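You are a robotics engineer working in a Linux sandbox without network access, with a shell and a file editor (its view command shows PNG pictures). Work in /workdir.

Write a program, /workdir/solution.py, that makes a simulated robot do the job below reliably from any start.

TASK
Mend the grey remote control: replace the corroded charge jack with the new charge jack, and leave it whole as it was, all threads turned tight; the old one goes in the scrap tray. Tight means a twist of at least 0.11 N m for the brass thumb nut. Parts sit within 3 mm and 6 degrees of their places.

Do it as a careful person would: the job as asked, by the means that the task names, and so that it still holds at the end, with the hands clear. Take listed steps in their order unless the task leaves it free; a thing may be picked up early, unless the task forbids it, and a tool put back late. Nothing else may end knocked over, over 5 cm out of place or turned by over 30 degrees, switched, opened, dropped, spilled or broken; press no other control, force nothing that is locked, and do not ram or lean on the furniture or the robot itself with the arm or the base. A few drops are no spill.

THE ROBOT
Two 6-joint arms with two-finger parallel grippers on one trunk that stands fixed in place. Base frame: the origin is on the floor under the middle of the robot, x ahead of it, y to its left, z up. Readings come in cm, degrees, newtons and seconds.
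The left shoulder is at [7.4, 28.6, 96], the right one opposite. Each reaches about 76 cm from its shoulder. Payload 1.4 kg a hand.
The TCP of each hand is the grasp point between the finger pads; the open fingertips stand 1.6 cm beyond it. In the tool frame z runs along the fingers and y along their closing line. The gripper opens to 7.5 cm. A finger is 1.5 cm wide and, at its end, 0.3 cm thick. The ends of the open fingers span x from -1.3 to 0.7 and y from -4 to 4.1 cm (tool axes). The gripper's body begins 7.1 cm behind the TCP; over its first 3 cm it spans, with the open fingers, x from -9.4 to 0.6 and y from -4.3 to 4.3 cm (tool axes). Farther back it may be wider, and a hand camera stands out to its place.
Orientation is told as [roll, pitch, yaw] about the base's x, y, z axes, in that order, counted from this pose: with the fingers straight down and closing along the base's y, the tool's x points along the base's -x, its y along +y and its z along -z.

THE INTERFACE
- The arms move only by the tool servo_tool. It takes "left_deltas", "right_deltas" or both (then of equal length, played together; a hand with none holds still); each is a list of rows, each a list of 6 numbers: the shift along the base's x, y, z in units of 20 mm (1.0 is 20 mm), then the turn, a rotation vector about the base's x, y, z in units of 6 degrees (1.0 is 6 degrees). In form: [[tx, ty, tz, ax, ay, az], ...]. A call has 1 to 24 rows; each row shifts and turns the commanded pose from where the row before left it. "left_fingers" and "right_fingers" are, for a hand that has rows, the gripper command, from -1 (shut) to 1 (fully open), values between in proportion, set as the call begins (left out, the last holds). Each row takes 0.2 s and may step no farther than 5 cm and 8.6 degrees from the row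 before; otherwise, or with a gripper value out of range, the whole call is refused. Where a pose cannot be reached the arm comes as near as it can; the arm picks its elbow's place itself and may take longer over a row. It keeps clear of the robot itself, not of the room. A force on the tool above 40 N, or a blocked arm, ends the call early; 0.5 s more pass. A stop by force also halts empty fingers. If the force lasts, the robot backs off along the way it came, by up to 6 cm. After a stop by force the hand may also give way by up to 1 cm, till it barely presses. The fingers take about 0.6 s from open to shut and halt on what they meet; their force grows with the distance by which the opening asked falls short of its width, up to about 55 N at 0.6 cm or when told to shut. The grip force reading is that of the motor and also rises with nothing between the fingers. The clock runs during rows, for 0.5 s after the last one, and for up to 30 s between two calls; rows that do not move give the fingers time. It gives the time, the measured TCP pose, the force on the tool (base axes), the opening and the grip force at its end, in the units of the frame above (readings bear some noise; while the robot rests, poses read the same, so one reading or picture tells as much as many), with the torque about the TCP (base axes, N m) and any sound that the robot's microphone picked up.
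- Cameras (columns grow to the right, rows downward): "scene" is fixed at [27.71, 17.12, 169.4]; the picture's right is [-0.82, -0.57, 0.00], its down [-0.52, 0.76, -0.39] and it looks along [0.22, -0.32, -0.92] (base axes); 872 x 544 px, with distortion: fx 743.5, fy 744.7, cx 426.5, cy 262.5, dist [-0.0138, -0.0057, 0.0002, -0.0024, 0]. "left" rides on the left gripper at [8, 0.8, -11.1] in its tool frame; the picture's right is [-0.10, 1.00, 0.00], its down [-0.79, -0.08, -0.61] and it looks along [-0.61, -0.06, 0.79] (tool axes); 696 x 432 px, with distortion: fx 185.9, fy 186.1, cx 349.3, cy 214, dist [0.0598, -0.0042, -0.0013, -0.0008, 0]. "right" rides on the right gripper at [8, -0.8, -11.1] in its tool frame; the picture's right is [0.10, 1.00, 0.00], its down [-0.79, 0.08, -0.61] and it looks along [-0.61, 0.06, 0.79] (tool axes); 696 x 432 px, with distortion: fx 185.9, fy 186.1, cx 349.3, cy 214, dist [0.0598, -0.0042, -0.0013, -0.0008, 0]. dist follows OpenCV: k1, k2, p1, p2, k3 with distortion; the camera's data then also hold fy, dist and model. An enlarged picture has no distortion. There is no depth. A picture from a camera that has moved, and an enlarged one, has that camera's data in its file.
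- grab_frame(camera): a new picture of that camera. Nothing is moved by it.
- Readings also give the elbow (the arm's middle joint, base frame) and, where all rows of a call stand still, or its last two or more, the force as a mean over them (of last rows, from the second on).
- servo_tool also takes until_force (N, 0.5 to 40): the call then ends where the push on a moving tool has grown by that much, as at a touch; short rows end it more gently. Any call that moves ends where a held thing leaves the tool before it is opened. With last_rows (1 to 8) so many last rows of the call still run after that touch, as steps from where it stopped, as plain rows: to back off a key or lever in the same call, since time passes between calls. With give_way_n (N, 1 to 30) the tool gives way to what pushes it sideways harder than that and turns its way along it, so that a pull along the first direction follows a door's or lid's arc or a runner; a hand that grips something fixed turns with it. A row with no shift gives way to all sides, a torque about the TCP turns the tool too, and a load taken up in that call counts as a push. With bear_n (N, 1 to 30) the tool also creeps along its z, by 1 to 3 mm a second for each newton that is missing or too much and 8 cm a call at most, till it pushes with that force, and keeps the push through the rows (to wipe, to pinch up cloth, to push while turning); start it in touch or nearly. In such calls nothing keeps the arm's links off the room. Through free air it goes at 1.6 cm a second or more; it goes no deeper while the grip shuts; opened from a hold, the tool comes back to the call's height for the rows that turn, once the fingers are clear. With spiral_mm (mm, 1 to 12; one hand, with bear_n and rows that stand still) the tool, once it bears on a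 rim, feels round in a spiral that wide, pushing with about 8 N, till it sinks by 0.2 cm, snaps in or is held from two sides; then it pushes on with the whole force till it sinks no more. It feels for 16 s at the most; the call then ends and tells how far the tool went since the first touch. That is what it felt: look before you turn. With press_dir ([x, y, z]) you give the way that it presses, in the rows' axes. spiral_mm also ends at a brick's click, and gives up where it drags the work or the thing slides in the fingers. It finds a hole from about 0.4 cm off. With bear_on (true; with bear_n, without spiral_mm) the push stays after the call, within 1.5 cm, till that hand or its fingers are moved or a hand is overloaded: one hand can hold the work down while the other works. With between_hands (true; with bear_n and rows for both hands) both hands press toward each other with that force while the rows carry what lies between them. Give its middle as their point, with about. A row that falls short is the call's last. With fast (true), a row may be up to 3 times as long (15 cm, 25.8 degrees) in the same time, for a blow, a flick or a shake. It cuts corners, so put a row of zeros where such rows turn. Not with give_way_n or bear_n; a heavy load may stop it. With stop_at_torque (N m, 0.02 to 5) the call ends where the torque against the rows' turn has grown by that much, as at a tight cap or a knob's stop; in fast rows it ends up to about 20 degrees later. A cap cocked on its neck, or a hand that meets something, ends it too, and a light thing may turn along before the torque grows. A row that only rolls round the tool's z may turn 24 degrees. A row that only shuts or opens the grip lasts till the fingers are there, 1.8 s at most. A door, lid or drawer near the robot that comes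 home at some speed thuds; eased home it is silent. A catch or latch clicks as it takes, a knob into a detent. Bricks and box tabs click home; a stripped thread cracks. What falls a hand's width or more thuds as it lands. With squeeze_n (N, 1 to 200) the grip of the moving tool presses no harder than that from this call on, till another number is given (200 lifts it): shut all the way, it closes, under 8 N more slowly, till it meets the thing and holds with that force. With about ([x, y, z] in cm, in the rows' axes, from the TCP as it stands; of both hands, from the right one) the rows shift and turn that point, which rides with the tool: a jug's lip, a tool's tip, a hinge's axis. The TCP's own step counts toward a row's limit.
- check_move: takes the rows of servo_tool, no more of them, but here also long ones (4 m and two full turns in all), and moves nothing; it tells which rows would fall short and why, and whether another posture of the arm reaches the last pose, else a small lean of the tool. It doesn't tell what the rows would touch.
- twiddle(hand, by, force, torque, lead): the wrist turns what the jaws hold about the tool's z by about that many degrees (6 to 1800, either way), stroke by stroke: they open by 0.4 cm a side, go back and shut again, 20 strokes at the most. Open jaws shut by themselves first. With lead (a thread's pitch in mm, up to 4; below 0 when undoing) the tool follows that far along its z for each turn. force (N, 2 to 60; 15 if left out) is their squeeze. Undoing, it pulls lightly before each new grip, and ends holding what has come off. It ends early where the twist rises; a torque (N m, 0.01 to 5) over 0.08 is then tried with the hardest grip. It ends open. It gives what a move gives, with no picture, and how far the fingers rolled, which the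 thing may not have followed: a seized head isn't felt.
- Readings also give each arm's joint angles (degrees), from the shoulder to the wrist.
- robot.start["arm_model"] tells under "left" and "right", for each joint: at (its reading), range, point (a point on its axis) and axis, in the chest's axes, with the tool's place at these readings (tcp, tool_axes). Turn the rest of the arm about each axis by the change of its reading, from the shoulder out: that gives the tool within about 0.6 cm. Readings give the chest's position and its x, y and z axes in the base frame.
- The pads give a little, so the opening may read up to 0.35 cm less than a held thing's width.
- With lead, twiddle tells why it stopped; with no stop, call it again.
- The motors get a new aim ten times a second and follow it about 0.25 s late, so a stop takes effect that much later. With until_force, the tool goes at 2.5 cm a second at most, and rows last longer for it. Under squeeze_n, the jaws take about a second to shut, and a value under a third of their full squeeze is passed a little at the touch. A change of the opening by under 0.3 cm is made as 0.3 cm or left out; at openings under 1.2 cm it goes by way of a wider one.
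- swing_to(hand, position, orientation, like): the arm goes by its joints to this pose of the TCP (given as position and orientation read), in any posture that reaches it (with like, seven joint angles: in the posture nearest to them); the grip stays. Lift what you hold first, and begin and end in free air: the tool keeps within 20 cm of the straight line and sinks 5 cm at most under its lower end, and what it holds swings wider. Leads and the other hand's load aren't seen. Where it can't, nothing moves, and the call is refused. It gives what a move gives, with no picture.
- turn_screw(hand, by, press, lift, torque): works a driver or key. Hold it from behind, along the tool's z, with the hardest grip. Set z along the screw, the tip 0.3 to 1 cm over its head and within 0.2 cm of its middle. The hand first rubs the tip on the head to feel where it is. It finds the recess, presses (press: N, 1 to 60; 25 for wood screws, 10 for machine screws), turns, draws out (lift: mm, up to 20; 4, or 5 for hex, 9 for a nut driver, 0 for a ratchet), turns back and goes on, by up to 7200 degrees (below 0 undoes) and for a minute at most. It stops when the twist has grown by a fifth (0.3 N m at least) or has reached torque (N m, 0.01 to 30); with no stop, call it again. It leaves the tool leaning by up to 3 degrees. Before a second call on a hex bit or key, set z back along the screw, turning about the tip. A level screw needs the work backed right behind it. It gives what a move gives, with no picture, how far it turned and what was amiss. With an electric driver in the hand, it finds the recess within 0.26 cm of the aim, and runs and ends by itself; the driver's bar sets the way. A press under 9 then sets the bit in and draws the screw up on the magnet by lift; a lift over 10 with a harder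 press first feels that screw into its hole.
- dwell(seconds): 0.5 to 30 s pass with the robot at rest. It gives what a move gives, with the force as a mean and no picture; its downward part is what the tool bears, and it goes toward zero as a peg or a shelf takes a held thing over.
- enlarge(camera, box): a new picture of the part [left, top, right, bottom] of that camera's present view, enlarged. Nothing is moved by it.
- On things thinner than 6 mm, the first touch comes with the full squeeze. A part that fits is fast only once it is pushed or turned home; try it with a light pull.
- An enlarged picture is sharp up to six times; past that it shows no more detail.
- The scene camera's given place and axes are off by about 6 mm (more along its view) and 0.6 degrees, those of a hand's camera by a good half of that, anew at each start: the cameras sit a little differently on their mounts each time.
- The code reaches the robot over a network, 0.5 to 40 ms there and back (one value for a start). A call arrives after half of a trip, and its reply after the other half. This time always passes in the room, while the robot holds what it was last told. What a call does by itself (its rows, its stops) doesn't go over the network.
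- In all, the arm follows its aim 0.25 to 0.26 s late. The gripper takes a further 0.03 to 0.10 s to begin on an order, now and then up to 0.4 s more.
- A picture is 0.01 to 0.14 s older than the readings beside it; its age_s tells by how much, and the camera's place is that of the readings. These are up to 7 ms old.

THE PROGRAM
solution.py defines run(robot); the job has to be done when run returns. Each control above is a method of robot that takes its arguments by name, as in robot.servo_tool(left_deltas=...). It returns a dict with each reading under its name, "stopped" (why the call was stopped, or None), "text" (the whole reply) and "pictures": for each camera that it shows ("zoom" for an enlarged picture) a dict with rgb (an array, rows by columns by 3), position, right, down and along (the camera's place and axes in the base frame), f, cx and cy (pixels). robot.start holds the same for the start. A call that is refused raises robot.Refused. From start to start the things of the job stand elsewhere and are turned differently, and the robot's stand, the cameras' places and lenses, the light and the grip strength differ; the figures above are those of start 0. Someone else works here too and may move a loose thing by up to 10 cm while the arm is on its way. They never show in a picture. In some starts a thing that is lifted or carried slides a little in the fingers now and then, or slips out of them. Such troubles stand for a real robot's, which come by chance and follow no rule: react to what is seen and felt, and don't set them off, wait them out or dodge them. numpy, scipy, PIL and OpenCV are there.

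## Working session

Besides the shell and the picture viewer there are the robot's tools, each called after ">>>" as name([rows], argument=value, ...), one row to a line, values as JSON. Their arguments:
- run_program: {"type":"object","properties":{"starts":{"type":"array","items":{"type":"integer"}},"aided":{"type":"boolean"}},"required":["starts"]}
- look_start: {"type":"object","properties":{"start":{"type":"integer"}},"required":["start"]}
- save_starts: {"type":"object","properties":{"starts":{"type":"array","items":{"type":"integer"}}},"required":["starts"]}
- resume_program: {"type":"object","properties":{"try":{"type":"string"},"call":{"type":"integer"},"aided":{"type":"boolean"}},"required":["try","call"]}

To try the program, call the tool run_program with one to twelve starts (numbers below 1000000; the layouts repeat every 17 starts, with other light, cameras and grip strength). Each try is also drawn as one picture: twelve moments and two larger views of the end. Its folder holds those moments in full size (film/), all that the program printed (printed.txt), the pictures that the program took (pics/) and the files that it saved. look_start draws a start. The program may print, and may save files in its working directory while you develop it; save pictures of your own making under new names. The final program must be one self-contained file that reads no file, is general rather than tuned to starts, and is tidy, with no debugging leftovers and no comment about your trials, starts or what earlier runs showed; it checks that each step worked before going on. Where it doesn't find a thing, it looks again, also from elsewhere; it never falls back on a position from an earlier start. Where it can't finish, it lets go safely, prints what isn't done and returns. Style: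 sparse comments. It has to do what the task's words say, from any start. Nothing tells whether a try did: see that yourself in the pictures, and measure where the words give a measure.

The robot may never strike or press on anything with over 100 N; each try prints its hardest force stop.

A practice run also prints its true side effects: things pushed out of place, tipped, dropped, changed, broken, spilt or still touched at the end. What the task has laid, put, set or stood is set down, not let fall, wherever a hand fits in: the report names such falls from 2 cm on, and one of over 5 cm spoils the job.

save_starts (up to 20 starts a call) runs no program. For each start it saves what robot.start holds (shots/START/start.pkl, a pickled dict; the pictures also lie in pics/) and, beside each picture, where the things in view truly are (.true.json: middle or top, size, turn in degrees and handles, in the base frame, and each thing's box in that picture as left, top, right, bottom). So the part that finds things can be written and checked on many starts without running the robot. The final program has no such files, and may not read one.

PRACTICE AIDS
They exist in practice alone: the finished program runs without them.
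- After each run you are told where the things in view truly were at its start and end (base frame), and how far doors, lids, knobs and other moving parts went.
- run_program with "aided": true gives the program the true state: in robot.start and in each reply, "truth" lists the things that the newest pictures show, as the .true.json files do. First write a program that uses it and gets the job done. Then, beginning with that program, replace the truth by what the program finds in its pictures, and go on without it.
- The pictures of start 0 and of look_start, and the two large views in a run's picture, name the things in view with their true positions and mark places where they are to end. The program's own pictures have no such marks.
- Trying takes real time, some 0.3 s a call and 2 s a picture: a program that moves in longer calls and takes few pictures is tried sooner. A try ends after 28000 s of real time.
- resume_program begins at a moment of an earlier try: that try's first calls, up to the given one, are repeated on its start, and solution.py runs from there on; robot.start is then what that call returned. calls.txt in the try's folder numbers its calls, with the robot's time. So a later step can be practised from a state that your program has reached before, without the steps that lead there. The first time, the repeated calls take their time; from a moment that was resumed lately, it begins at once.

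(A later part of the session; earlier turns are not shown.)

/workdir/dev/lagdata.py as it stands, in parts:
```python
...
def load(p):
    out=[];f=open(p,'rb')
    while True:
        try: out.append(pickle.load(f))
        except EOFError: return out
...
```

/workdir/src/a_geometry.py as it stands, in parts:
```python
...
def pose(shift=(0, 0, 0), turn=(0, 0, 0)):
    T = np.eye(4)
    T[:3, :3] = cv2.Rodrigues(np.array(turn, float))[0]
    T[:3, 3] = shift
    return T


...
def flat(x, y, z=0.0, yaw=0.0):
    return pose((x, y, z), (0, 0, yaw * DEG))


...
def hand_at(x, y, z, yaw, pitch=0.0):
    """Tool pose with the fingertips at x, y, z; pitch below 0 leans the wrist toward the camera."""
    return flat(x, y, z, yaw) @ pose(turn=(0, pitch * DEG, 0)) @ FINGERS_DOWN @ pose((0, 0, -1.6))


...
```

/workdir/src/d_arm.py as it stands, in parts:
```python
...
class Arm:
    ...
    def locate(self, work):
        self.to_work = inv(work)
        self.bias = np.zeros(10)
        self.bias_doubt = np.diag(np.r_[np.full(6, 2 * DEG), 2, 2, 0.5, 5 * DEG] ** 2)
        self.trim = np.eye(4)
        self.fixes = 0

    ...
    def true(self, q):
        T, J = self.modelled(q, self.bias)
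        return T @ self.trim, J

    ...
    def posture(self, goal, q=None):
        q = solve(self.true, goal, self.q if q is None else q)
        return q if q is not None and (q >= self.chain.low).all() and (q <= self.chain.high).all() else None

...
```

View /tmp/k.png

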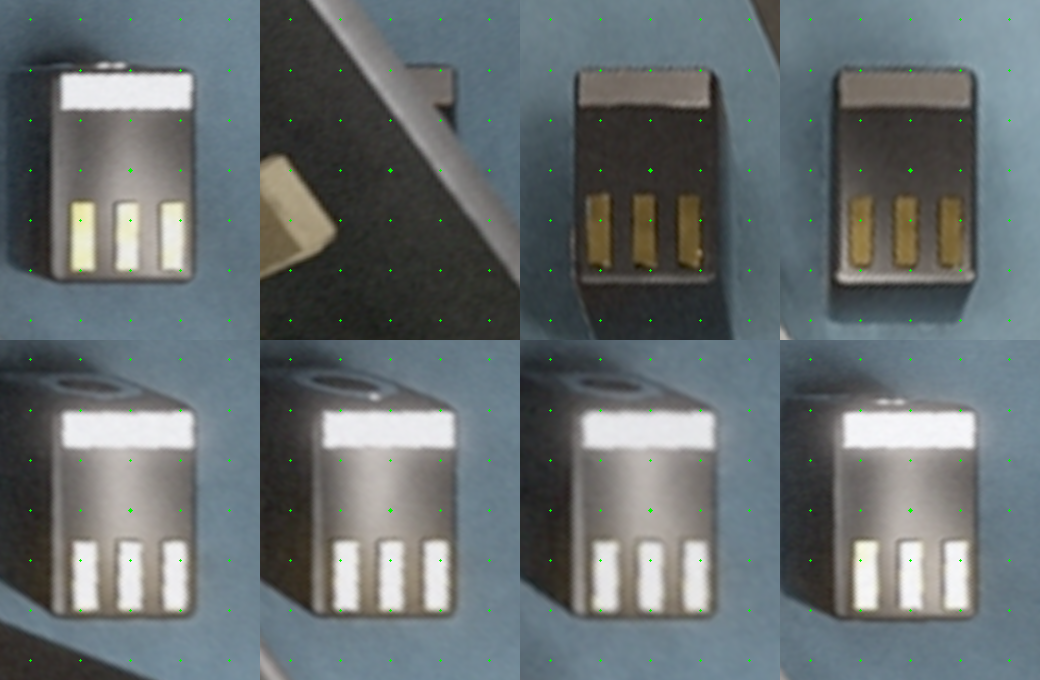

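```bash
cd /workdir && cat > /tmp/a.py <<'E'
import sys,glob,pickle,json
for _f in sorted(glob.glob('/workdir/src/[abcd]_*.py')): exec(compile(open(_f).read(),_f,'exec'))
class Rb: pass
for s in range(17):
    r=Rb(); r.start=pickle.load(open(f'/workdir/shots/{s}/start.pkl','rb'))
    tr={}
    for f in glob.glob(f'/workdir/shots/{s}/pics/*.true.json'):
        j=json.load(open(f)); 
        for t in (j if isinstance(j,list) else j['things']):
            if 'centre' in t: tr[t['name']]=t
    c=np.array(tr['brass thumb nut']['centre']); L,R=Arm(r,'left'),Arm(r,'right')
    for a in (L,R): a.locate(flat(c[0],c[1],75.2)); a.q[5]=0
    ok=lambda a,G:a.posture(G) is not None
    el=lambda a,G:int(a.posture(G)[2]/DEG) if ok(a,G) else None
    o=lambda n:(np.round(np.array(tr[n]['centre'])-c,0)[:2].astype(int).tolist(),int(tr[n]['yaw'])) if n in tr else None
    ys=[y for y in range(-120,200,5) if ok(R,hand_at(0,0,8,y,-11))]
    print(s,c[:2],'jack',[el(L,hand_at(0,12,4,-90,p)) for p in(-11,-18,-25)],[el(L,hand_at(0,12,11,-90,p)) for p in(-11,-18)],'bat',[el(R,hand_at(0,8,11,90,p)) for p in(-11,-18,-25)],'cl',el(R,hand_at(0,.8,11,90,-11)),'hold',el(R,pose((0.4,1.6,6.3),(27*DEG,0,0))@hand_at(0,0,0,0,-11)),(ys[0],ys[-1]),o('new charge jack'),o('scrap tray'),np.round(r.start['left_position']),np.round(r.start['right_position']))
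print(np.degrees(L.chain.low),np.degrees(L.chain.high))
E
python /tmp/a.py
```

```text
0 [ 46.9 -15.4] jack [None, 48, 60] [None, 30] bat [60, 68, 74] cl 74 hold 92 (-90, 130) ([-4, 20], 171) ([7, 26], 58) [ 26.   6. 100.] [ 29. -16. 100.]
1 [31.9 -5.4] jack [111, 117, 123] [104, 110] bat [83, 91, 99] cl 100 hold 126 (-70, 155) ([1, 21], 126) ([-9, 21], -174) [ 28.  18. 103.] [ 26.  -6. 100.]
2 [36.9 -5.4] jack [100, 106, 111] [92, 98] bat [70, 79, 88] cl 88 hold 114 (-75, 150) ([-6, 5], 54) ([10, 24], -90) [ 31.  14. 100.] [ 27. -45. 100.]
3 [46.9 -5.4] jack [69, 75, 81] [58, 66] bat [None, 36, 52] cl 52 hold 85 (-80, 145) ([0, 18], 34) ([5, 26], -13) [ 29.  15. 100.] [ 31. -12. 100.]
4 [ 46.9 -15.4] jack [None, 48, 60] [None, 30] bat [60, 68, 74] cl 74 hold 92 (-90, 130) ([-3, 18], 14) ([5, 26], 36) [ 25.  10. 103.] [ 30. -14. 100.]
5 [ 46.9 -15.4] jack [None, 48, 60] [None, 30] bat [60, 68, 74] cl 74 hold 93 (-90, 130) ([-6, 12], -146) ([8, 25], -103) [ 26.   7. 100.] [ 29. -17. 100.]
6 [ 31.9 -10.4] jack [101, 108, 115] [93, 101] bat [95, 102, 109] cl 109 hold 131 (-75, 150) ([7, 16], -32) ([6, 26], -80) [ 26.   8. 100.] [ 30. -13. 100.]
7 [ 41.9 -20.4] jack [32, 52, 65] [None, 38] bat [88, 92, 96] cl 96 hold 109 (-95, 125) ([2, 19], 178) ([10, 24], -90) [ 27.   4. 100.] [ 32. -23. 100.]
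8 [ 46.9 -15.4] jack [None, 48, 60] [None, 30] bat [60, 68, 74] cl 74 hold 93 (-90, 130) ([4, 18], 49) ([10, 24], -90) [ 27.   7. 100.] [ 33. -22. 100.]
9 [41.9 -0.4] jack [95, 99, 103] [87, 91] bat [None, 42, 58] cl 59 hold 93 (-75, 150) ([-5, 11], -84) ([3, 27], 45) [ 27.  19. 103.] [ 27.  -5. 100.]
10 [ 41.9 -20.4] jack [31, 52, 65] [None, 37] bat [88, 92, 96] cl 96 hold 109 (-95, 125) ([10, 16], -1) ([10, 24], -90) [ 27.   4. 100.] [ 30. -26. 100.]
11 [ 41.9 -15.4] jack [59, 70, 79] [47, 60] bat [79, 85, 91] cl 91 hold 108 (-90, 135) ([8, 17], 93) ([10, 24], -90) [ 26.   8. 100.] [ 30. -14. 100.]
12 [ 41.9 -10.4] jack [75, 83, 89] [66, 74] bat [68, 76, 83] cl 83 hold 105 (-85, 140) ([7, 17], 10) ([-5, 23], -29) [ 26.  10. 100.] [ 31. -13. 100.]
13 [ 36.9 -15.4] jack [76, 85, 93] [67, 77] bat [94, 99, 105] cl 104 hold 122 (-85, 140) ([2, 21], 141) ([10, 24], -90) [ 27.   7. 100.] [ 29. -17. 100.]
14 [41.9 -0.4] jack [95, 99, 103] [87, 91] bat [None, 43, 58] cl 59 hold 93 (-75, 150) ([-5, 22], 23) ([10, 24], -90) [ 31.  24. 100.] [ 29. -41. 100.]
15 [ 36.9 -15.4] jack [76, 85, 93] [67, 77] bat [94, 99, 105] cl 104 hold 122 (-85, 140) ([-6, 3], 162) ([10, 24], -90) [ 26.   6. 100.] [ 32. -24. 100.]
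16 [46.9 -5.4] jack [68, 75, 81] [58, 66] bat [None, 36, 52] cl 53 hold 85 (-80, 145) ([-6, 16], -104) ([10, 24], -90) [ 30.  16. 100.] [ 27. -45. 100.]
[-144.  -84.   30.  -84.    6. -114.] [169. 114. 171.  84. 174. 114.]
```

```bash
cd /workdir && ls && cat src/a_geometry.py src/b_models.py
```

```text
dev
mont.py
pics
runs
shots
solution.py
src
start0
"""Replace the charge jack of the grey remote control.

Lengths are in cm. The work frame has its origin on the mat under the clamp's stud, with y
along the battery pack and z up. The arms' readings are too coarse for the fits, so each hand
camera finds its own pose from the remote's edges and the hands are steered by that.
"""
import itertools

import cv2
import numpy as np
from scipy.ndimage import gaussian_filter1d
from scipy.spatial.transform import Rotation

DEG = np.pi / 180
FINGERS_DOWN = np.diag([-1.0, 1.0, -1.0, 1.0])
inv = np.linalg.inv
norm = np.linalg.norm


class Trouble(Exception):
    pass


# ---------------------------------------------------------------- poses

def pose(shift=(0, 0, 0), turn=(0, 0, 0)):
    T = np.eye(4)
    T[:3, :3] = cv2.Rodrigues(np.array(turn, float))[0]
    T[:3, 3] = shift
    return T


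def frame(place, axes):
    return pose(place, Rotation.from_matrix(np.transpose(axes)).as_rotvec())


def turn_of(T):
    return Rotation.from_matrix(T[:3, :3]).as_rotvec()


def flat(x, y, z=0.0, yaw=0.0):
    return pose((x, y, z), (0, 0, yaw * DEG))


def yaw_of(T):
    return np.arctan2(-T[0, 1], T[1, 1]) / DEG


def hand_at(x, y, z, yaw, pitch=0.0):
    """Tool pose with the fingertips at x, y, z; pitch below 0 leans the wrist toward the camera."""
    return flat(x, y, z, yaw) @ pose(turn=(0, pitch * DEG, 0)) @ FINGERS_DOWN @ pose((0, 0, -1.6))


def raised(T, height):
    return pose((0, 0, height)) @ T


def apply(T, points):
    return np.asarray(points, float) @ T[:3, :3].T + T[:3, 3]


def gap(T, goal):
    """Shift and turn that take T to goal, in the outer frame's axes."""
    return np.r_[goal[:3, 3] - T[:3, 3], turn_of(goal @ inv(T))]


def advanced(T, step):
    moved = pose(turn=step[3:]) @ T
    moved[:3, 3] = T[:3, 3] + step[:3]
    return moved


def spread(shift, degrees):
    return np.r_[np.ones(3) * shift, np.ones(3) * degrees * DEG]


def corners(low, high):
    return np.array(list(itertools.product(*zip(low, high))), float)


# ---------------------------------------------------------------- shapes
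# An edge sample holds: point, tangent, normal of the face it bounds, normal of a neighbouring
# face that must be turned away for it to show, and the colour mix that rises into the face.

LIGHT, DARK = (0.33, 0.34, 0.33), (-0.33, -0.34, -0.33)
WARM, RED, YELLOW, WHITE = (1, 0, -0.5), (1, -1, 0), (0.5, 0.5, -1), (0, 0, 1)
UP, ANY = (0, 0, 1), (0, 0, 0)


def line(a, b, colour, face=UP, away=ANY, step=0.15, margin=0.1):
    a, b = np.array(a, float), np.array(b, float)
    length = norm(b - a)
    along = (b - a) / length
    places = np.linspace(margin, length - margin, max(2, int((length - 2 * margin) / step)))
    return np.array([[a + s * along, along, face, away, colour] for s in places])


def polygon(points, colour, outline=False, **spacing):
    points = np.array(points, float)
    face = np.cross(points[1] - points[0], points[2] - points[1])
    face /= norm(face)
    return np.concatenate([
        line(a, b, colour, face, np.cross(b - a, face) / norm(b - a) * outline, **spacing)
        for a, b in zip(points, np.roll(points, -1, 0))])


def patch(x0, x1, y0, y1, z, colour, **more):
    return polygon([(x0, y0, z), (x1, y0, z), (x1, y1, z), (x0, y1, z)], colour, **more)


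def block(low, high, colour, **spacing):
    faces = ((1, 5, 7, 3), (0, 2, 6, 4), (0, 1, 3, 2), (4, 6, 7, 5), (0, 4, 5, 1), (2, 3, 7, 6))
    points = corners(low, high)
    return np.concatenate([polygon(points[list(f)], colour, True, **spacing) for f in faces])


def disc(x, y, z, radius, colour, count=20):
    return np.array([[(x + radius * np.cos(a), y + radius * np.sin(a), z), (-np.sin(a), np.cos(a), 0),
                      UP, ANY, colour] for a in np.arange(count) * 2 * np.pi / count])


def carried(T, edges):
    out = edges.copy()
    out[:, :4] = edges[:, :4] @ T[:3, :3].T
    out[:, 0] += T[:3, 3]
    return out


REMOTE_EDGES = np.concatenate([
    patch(-2.37, 12.53, -5.018, 13.369, 6.057, DARK, step=0.3, margin=1.0),
    block((2.31, 1.095, 6.73), (11.65, 7.165, 6.87), WARM, step=0.3, margin=0.05),
    patch(4.082, 6.483, 5.858, 6.765, 6.9, LIGHT),
    patch(4.065, 6.292, 5.262, 5.698, 6.9, LIGHT),
    patch(7.92, 8.477, 8.432, 10.886, 5.47, LIGHT, step=0.2),
    patch(5.139, 5.671, 8.39, 10.743, 5.47, LIGHT, step=0.2),
    patch(7.922, 8.472, -2.639, -0.165, 5.47, LIGHT, step=0.2),
    patch(5.127, 5.671, -2.691, -0.308, 5.47, LIGHT, step=0.2)])

# One finger's outline as its camera sees it; y is counted from the pad.
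FINGER = np.array([(-2.305, 0.025, -0.53), (-0.535, 0, 1.487), (0.503, 0.021, 1.578),
                   (0.6, 0.267, 1.6), (0.608, 0.763, -1.214), (0.65, 1.888, -3.966),
                   (0.7, 3.4, -7.3), (-9.4, 0.1, -7.3)])


def finger_outlines(width):
    return [(FINGER + (0, width / 2, 0)) * (1, side, 1) for side in (1, -1)]


def finger_edges(width):
    plus, minus = finger_outlines(width)
    runs = [*zip(plus[1:6], plus[:5]), *zip(minus[:5], minus[1:6])]
    return np.concatenate([line(a, b, DARK, (0.6, 0, -0.8), step=min(0.12, norm(b - a) / 15),
                                margin=max(0.08, 0.15 * norm(b - a))) for a, b in runs])
```

```bash
cd /workdir && cat src/c_vision.py src/d_arm.py
```

```text
# ---------------------------------------------------------------- vision

class Shot:
    """A picture; points are given to it in the camera's frame."""

    def __init__(self, picture):
        self.rgb = np.asarray(picture["rgb"], np.float32)
        self.f = picture["f"]
        self.centre = np.array([picture["cx"], picture["cy"]])
        self.k1, self.k2 = picture.get("dist", (0, 0))[:2]
        self.given = frame(picture["position"], [picture[k] for k in ("right", "down", "along")])
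        self.size = np.array(self.rgb.shape[1::-1])
        self.clear = np.ones(self.rgb.shape[:2], np.uint8)

    def pixels(self, points):
        ray = points[..., :2] / np.maximum(points[..., 2:], 0.05)
        r2 = np.minimum((ray ** 2).sum(-1, keepdims=True), 6)
        return self.f * ray * (1 + self.k1 * r2 + self.k2 * r2 ** 2) + self.centre

    def hide(self, points, hull=True, border=2):
        outline = np.clip(self.pixels(points), -9000, 9000).round().astype(np.int32)
        outline = cv2.convexHull(outline) if hull else outline
        cv2.fillPoly(self.clear, [outline], 0)
        cv2.polylines(self.clear, [outline], True, 0, 2 * border)

    def shows(self, uv):
        inside = ((uv > 3) & (uv < self.size - 4)).all(-1)
        at = np.where(inside[..., None], uv, 0).round().astype(int)
        return inside & (self.clear[at[..., 1], at[..., 0]] > 0)

    def visible(self, edges):
        """The samples that should show, with their pixels and inward normals."""
        toward = -edges[:, 0] / norm(edges[:, 0], axis=1, keepdims=True)
        uv = self.pixels(edges[:, 0])
        keep = ((edges[:, 2] * toward).sum(1) > 0) & ((edges[:, 3] * toward).sum(1) <= 0)
        keep &= self.shows(uv) & (edges[:, 0, 2] > 1)
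        along = self.pixels(edges[keep, 0] + 0.01 * edges[keep, 1]) - uv[keep]
        along /= norm(along, axis=1, keepdims=True) + 1e-12
        return keep, uv[keep], along[:, ::-1] * (1, -1)

    def offsets(self, uv, normals, colours, reach):
        """Distance along each normal to the nearest strong edge of the right colour."""
        s = np.arange(-reach - 2, reach + 2.01, 0.5)
        profile = 0
        for aside in (-1, 0, 1):
            start = uv + aside * normals[:, ::-1] * (1, -1)
            at = (start[:, None] + normals[:, None] * s[:, None]).astype(np.float32)
            seen = cv2.remap(self.rgb, at[..., 0], at[..., 1], cv2.INTER_LINEAR,
                             borderMode=cv2.BORDER_REPLICATE)
            profile = profile + np.einsum("nsc,nc->ns", seen, colours) / 3
        slope = 2 * gaussian_filter1d(profile, 1.6, axis=1, order=1, mode="nearest")
        middle = slope[:, 1:-1]
        peak = (middle >= slope[:, :-2]) & (middle > slope[:, 2:]) & (abs(s[1:-1]) <= reach)
        score = np.where(peak, middle, 0) * np.exp(-0.5 * (s[1:-1] / reach) ** 2)
        rows, k = np.arange(len(uv)), score.argmax(1) + 1
        a, b, c = slope[rows, k - 1], slope[rows, k], slope[rows, k + 1]
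        found = score.max(1) > 2.5
        return np.where(found, s[k] + 0.25 * (a - c) / np.minimum(a - 2 * b + c, -1e-6), 0), found

    def best_shift(self, guesses, radius, coarse):
        """Among sets of edge samples, the one and the shift in pixels that match best."""
        small = cv2.GaussianBlur(np.sqrt(self.rgb + 10), (0, 0), 0.9 * coarse)[::coarse, ::coarse]
        r = int(np.ceil(radius / coarse))
        slopes = np.pad(np.array(np.gradient(small, axis=(1, 0))), ((0, 0), (r, r + 1), (r, r + 1), (0, 0)))
        fields, best = {}, (-np.inf, 0, np.zeros(2))
        for index, edges in enumerate(guesses):
            keep, uv, normals = self.visible(edges)
            total = np.zeros((2 * r + 1, 2 * r + 1), np.float32)
            for (u, v), n, colour in zip((uv / coarse).round().astype(int), normals.astype(np.float32),
                                         map(tuple, edges[keep, 4])):
                if colour not in fields:
                    field = slopes @ np.float32(colour)
                    fields[colour] = field / (norm(field, axis=0) + 0.25)
                window = fields[colour][:, v:v + 2 * r + 1, u:u + 2 * r + 1]
                total += np.maximum(n[0] * window[0] + n[1] * window[1], 0) ** 2
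            score = total.max() / (len(uv) + 10)
            if score > best[0]:
                place = np.unravel_index(total.argmax(), total.shape)
                best = (score, index, (np.array(place[::-1]) - r) * float(coarse))
        return best[1:]

    def fit(self, view, edges, doubt, guesses=(np.eye(4),), radius=0, coarse=2):
        """Correct the pose `view` of an edge model; doubt is its uncertainty in its own axes.

        Gives the correction, the share of the visible samples that match, and their number.
        """
        first, shift = guesses[0], None
        reaches = [5, 4, 3, 2, 2, 1.5]
        if radius:
            thinned = edges[::1 + len(edges) // 250]
            index, shift = self.best_shift([carried(view @ g, thinned) for g in guesses], radius, coarse)
            first = guesses[index]
            reaches = [0, 4 * coarse, 3 * coarse, 3 * coarse] + reaches
        D, matched = first, np.zeros(1, bool)
        for reach in reaches:
            T = view @ D
            seen = carried(T, edges)
            keep, uv, normals = self.visible(seen)
            if keep.sum() < 8:
                return D, 0.0, 0
            if reach:
                offset, found = self.offsets(uv, normals, seen[keep, 4], reach)
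                weight = found / (1 + (offset / max(0.6, reach / 3)) ** 2) ** 2
                matched = found & (abs(offset) < 1)
            else:
                offset, weight = normals @ shift, np.ones(len(uv))
            points = seen[keep, 0]
            pull = np.c_[normals, -(normals * points[:, :2]).sum(1) / points[:, 2]]
            pull = (pull * self.f / points[:, 2:]) @ T[:3, :3]
            J = np.c_[pull, np.cross(edges[keep, 0], pull)]
            so_far = inv(first) @ D
            step = np.linalg.solve(J.T @ (J * weight[:, None]) + np.diag(doubt ** -2.0),
                                   J.T @ (weight * offset) - gap(np.eye(4), so_far) / doubt ** 2)
            D = D @ pose(step[:3], step[3:])
        return D, matched.mean(), matched.sum()


# ---------------------------------------------------------------- arms

class Chain:
    MOVING = [0, 1, 3, 4, 5, 6]

    def __init__(self, model, chest):
        self.start = np.radians(model["at"])[self.MOVING]
        self.points = np.array(model["point"])[self.MOVING] + chest
        axes = np.array(model["axis"])[self.MOVING]
        self.axes = axes / norm(axes, axis=1, keepdims=True)
        self.home = frame(np.add(model["tcp"], chest), model["tool_axes"])
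        self.low, self.high = np.radians(model["range"])[self.MOVING].T + [[4 * DEG], [-4 * DEG]]
        self.low[2] = 30 * DEG  # the elbow stays well bent

    def forward(self, q):
        """Tool pose and its Jacobian."""
        T, points, axes = np.eye(4), [], []
        for point, axis, angle in zip(self.points, self.axes, q - self.start):
            points.append(apply(T, point))
            axes.append(T[:3, :3] @ axis)
            joint = pose(turn=axis * angle)
            joint[:3, 3] = point - joint[:3, :3] @ point
            T = T @ joint
        T = T @ self.home
        return T, np.c_[np.cross(axes, T[:3, 3] - points), axes].T


def solve(forward, goal, q):
    """Joint angles at which forward gives the goal, or None."""
    for _ in range(30):
        T, J = forward(q)
        error = gap(T, goal)
        if abs(error).max() < 1e-5:
            return q
        step = np.linalg.lstsq(J, error, rcond=None)[0]
        q = q + step * min(1, 0.4 / abs(step).max())
        q[2] = max(q[2], 20 * DEG)
    return None


class Arm:
    STIFFNESS = np.array([8000, 8000, 8000, 1000, 1000, 1000])  # N cm per radian
    JERK = np.array([0.14, 0.2, 0.3, 0.07, 0.05, 0.1]) * DEG  # scatter of a small move
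    SUBSETS = [np.array(s) for s in itertools.product((False, True), repeat=6) if any(s)]

    def __init__(self, robot, name):
        start = robot.start
        self.robot, self.name = robot, name
        self.side = 1 if name == "left" else -1
        self.chain = Chain(start["arm_model"][name], start["chest position"])
        self.q = self.chain.start
        self.note(start)
        self.command = self.read
        self.wide = Shot(start["pictures"][name])
        self.mount = inv(self.read) @ self.wide.given
        self.lag = np.array([[0.6, 1.6, 0.75, 1.05, 1.1, 0.95], [0.6, 2.0, 1.05, 1.05, 1.1, 0.95]]) * DEG
        self.locate(np.eye(4))
        self.load = None

    def note(self, reply):
        get = lambda key: np.array(reply[f"{self.name}_{key}"], float)
        turn = Rotation.from_euler("xyz", get("orientation"), degrees=True).as_rotvec()
        self.read = pose(get("position"), turn) @ FINGERS_DOWN
        told = np.radians(get("joint angles"))[Chain.MOVING]
        exact = solve(self.chain.forward, self.read, told)
        self.q = told if exact is None else exact
        self.width, self.squeeze = float(get("grip_width")), float(get("grip_force"))
        self.force, self.torque = get("ft_force"), get("wrist_torque")
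        self.reply = reply
        return reply

    # Where the tool truly is: the readings, plus joint offsets learnt from pictures.

    def locate(self, work):
        self.to_work = inv(work)
        self.bias = np.zeros(10)
        self.bias_doubt = np.diag(np.r_[np.full(6, 2 * DEG), 2, 2, 0.5, 5 * DEG] ** 2)
        self.trim = np.eye(4)
        self.fixes = 0

    def modelled(self, q, bias):
        T, J = self.chain.forward(q + bias[:6])
        W = pose(bias[6:9], (0, 0, bias[9])) @ self.to_work
        return W @ T, np.r_[W[:3, :3] @ J[:3], W[:3, :3] @ J[3:]]

    def true(self, q):
        T, J = self.modelled(q, self.bias)
        return T @ self.trim, J

    @property
    def tool(self):
        return self.true(self.q)[0]

    @property
    def camera(self):
        return self.tool @ self.mount

    def learn(self, tool):
        before, P = self.bias, self.bias_doubt
        for _ in range(3):
            T = self.modelled(self.q, self.bias)[0]
            H = np.array([gap(T, self.modelled(self.q, self.bias + d)[0]) for d in 1e-4 * np.eye(10)]).T / 1e-4
            gain = P @ H.T @ inv(H @ P @ H.T + np.diag(spread(0.1, 0.25) ** 2))
            self.bias = before + gain @ (gap(T, tool) + H @ (self.bias - before))
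        self.bias_doubt = P - gain @ H @ P + np.diag(np.r_[np.full(6, 0.03 * DEG), np.zeros(4)] ** 2)
        self.trim = inv(self.modelled(self.q, self.bias)[0]) @ tool
        self.fixes += 1

    def zoom(self, points, masked=True):
        """An enlarged picture of these points, given in the tool's frame."""
        uv = np.clip(self.wide.pixels(apply(inv(self.mount), points)), 0, self.wide.size)
        half = np.maximum(np.ptp(uv, axis=0) / 2, self.wide.size / 12)
        middle = np.clip((uv.max(0) + uv.min(0)) / 2, half, self.wide.size - half)
        box = [int(v) for v in (*(middle - half), *(middle + half))]
        shot = Shot(self.robot.enlarge(camera=self.name, box=box)["pictures"]["zoom"])
        if masked:
            self.mask(shot)
        return shot

    def mask(self, shot):
        for outline in finger_outlines(self.width):
            shot.hide(apply(inv(self.mount), outline), hull=False)
        shot.hide(apply(inv(self.mount), corners((-9.4, -4.6, -13), (0.7, 4.6, -6.6))))

    def fix(self, also=()):
        """Find the tool's true pose from the remote's edges; gives the picture, or None."""
        for wide_search in (self.fixes == 0, True):
            edges = carried(inv(self.tool), REMOTE_EDGES)
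            uv = self.wide.pixels(apply(inv(self.mount), edges[:, 0]))
            near = (abs(uv - self.wide.centre + (0, 50)) < (170, 110)).all(1)
            wanted = np.r_[edges[near, 0], corners((-1, -1, 0), (1, 1, 2)), np.reshape(also, (-1, 3))]
            if wide_search:
                wanted = (wanted[:, None] + corners((-3, -3, 0), (3, 3, 0))).reshape(-1, 3)
            shot = self.zoom(wanted)
            if wide_search:
                guesses = [pose((0, 0, z), (0, 0, a * DEG)) for z in (-1.2, 0, 1.2) for a in range(-12, 13, 3)]
                found = shot.fit(inv(self.mount), edges, spread(3, 4), guesses, 0.25 * shot.f, 3)
            else:
                found = shot.fit(inv(self.mount), edges, spread(0.5, 0.5), radius=0.05 * shot.f)
            D, share, count = found
            LOG(self, "fix", gap(np.eye(4), D), share, count, shot)
            if share > 0.5 and count > 70:
                self.learn(self.tool @ inv(D))
                return shot
        return None

    def find_fingers(self):
        """Correct the camera's place on the hand from where it sees the open fingers."""
        shot = self.zoom(corners((-1, -5.5, -3), (1.5, 5.5, 2.5)), masked=False)
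        guesses = [pose(self.mount[:3, 2] * d) for d in np.arange(-1.2, 1.3, 0.3)]
        D, share, _ = shot.fit(inv(self.mount), finger_edges(self.width), spread(1, 0.15), guesses, 0.08 * shot.f)
        LOG(self, "fingers", gap(np.eye(4), D), share, _, shot)
        if share > 0.6:
            self.mount = inv(D) @ self.mount
        return share > 0.6

    # Moving: every joint sticks until its command leads by that joint's lag.

    def posture(self, goal, q=None):
        q = solve(self.true, goal, self.q if q is None else q)
        return q if q is not None and (q >= self.chain.low).all() and (q <= self.chain.high).all() else None

    def send(self, commands, opening=None, **options):
        rows = []
        for q in commands:
            T = self.chain.forward(q)[0]
            step = gap(self.command, T)
            n = int(max(norm(step[:3]) / 4.5, norm(step[3:]) / (8.2 * DEG))) + 1
            rows += [(step / n / spread(2, 6)).tolist()] * n
            self.command = T
        if opening is not None:
            options[f"{self.name}_fingers"] = float(np.clip(opening / 3.75 - 1, -1, 1))
        rows = rows or [[0.0] * 6]
        for i in range(0, len(rows), 24):
            reply = self.note(self.robot.servo_tool(**{f"{self.name}_deltas": rows[i:i + 24]}, **options))
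            if reply["stopped"]:
                self.command = self.read
                raise Trouble(f"{self.name} arm stopped: {reply['stopped']}")

    def lead(self, way):
        """The command's lead for joints going this way (-1 to 1 each)."""
        return (self.lag[0] - self.lag[1]) / 2 + way * self.lag.mean(0)

    def follow(self, path, learn=True, **options):
        """Run through joint postures, then take the strain off the joints."""
        before = self.q
        steps = np.diff([before, *path], axis=0)
        ways = np.clip(steps / (0.02 * DEG), -1, 1)
        commands = [q + self.lead(way) for q, way in zip(path, ways)]
        if len(path) > 1:
            commands.insert(0, before + self.lead(ways[0]))
        self.send(commands + commands[-1:] * 2 + [path[-1] + self.lead(0)], **options)
        LOG(self, "DATA", before, path, commands[-1], ways[-1], learn)
        if learn:
            for j in np.flatnonzero(abs(ways[-1]) == 1):
                short = (path[-1][j] - self.q[j]) * ways[-1, j]
                self.lag[int(ways[-1, j] < 0), j] += np.clip(0.5 * short, -0.25 * DEG, 0.25 * DEG)

    def line_to(self, goal, step, q):
        start = self.true(q)[0]
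        way = gap(start, goal)
        n = int(max(norm(way[:3]) / step, norm(way[3:]) / (7 * DEG))) + 1
        path = []
        for i in range(1, n + 1):
            q = solve(self.true, advanced(start, way * i / n), q)
            if q is None:
                raise Trouble(f"a place is out of the {self.name} arm's reach")
            path.append(q)
        return path

    def go(self, goal, step=2.0, learn=False, **options):
        self.follow(self.line_to(goal, step, self.q), learn, **options)
        LOG(self, "go", gap(self.tool, goal))

    def miss(self, goal, point):
        return gap(self.tool @ pose(point), goal @ pose(point))

    def nudge(self, goal, slack, point=(0, 0, 1.2), learn=True):
        """One small move toward the goal, by those joints that do more good than harm."""
        T, J = self.true(self.q)
        J[:3] += np.cross(J[3:].T, T[:3, :3] @ point).T
        A, wanted = J / slack[:, None], self.miss(goal, point) / slack
        options = []
        for moving in self.SUBSETS:
            step = np.zeros(6)
            B = A[:, moving]
            step[moving] = np.linalg.solve(B.T @ B + np.diag((0.03 * norm(B, axis=0)) ** 2), B.T @ wanted)
            scatter = norm(A * moving * (self.JERK + 0.03 * abs(step)))
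            options.append((norm(A @ step - wanted) ** 2 + scatter ** 2, step))
        step = min(options, key=lambda option: option[0])[1]
        before = self.q
        self.follow([self.q + step], learn)
        LOG(self, "nudge", self.miss(goal, point), step / DEG, (self.q - before) / DEG)

    def settle(self, goal, slack, point=(0, 0, 1.2), tries=6):
        for _ in range(tries):
            if (abs(self.miss(goal, point)) < slack).all():
                return True
            self.nudge(goal, slack, point)
        return (abs(self.miss(goal, point)) < slack).all()

    def align(self, goal, slack, point=(0, 0, 1.2), looks=5):
        """Settle on the goal until a picture confirms it."""
        for _ in range(looks):
            self.settle(goal, slack, point, 3)
            self.fix()
            if (abs(self.miss(goal, point)) < slack).all():
                return True
        return False

    def grip(self, opening, **options):
        self.send([], opening, **options)
        LOG(self, "grip", self.width, self.squeeze)
```

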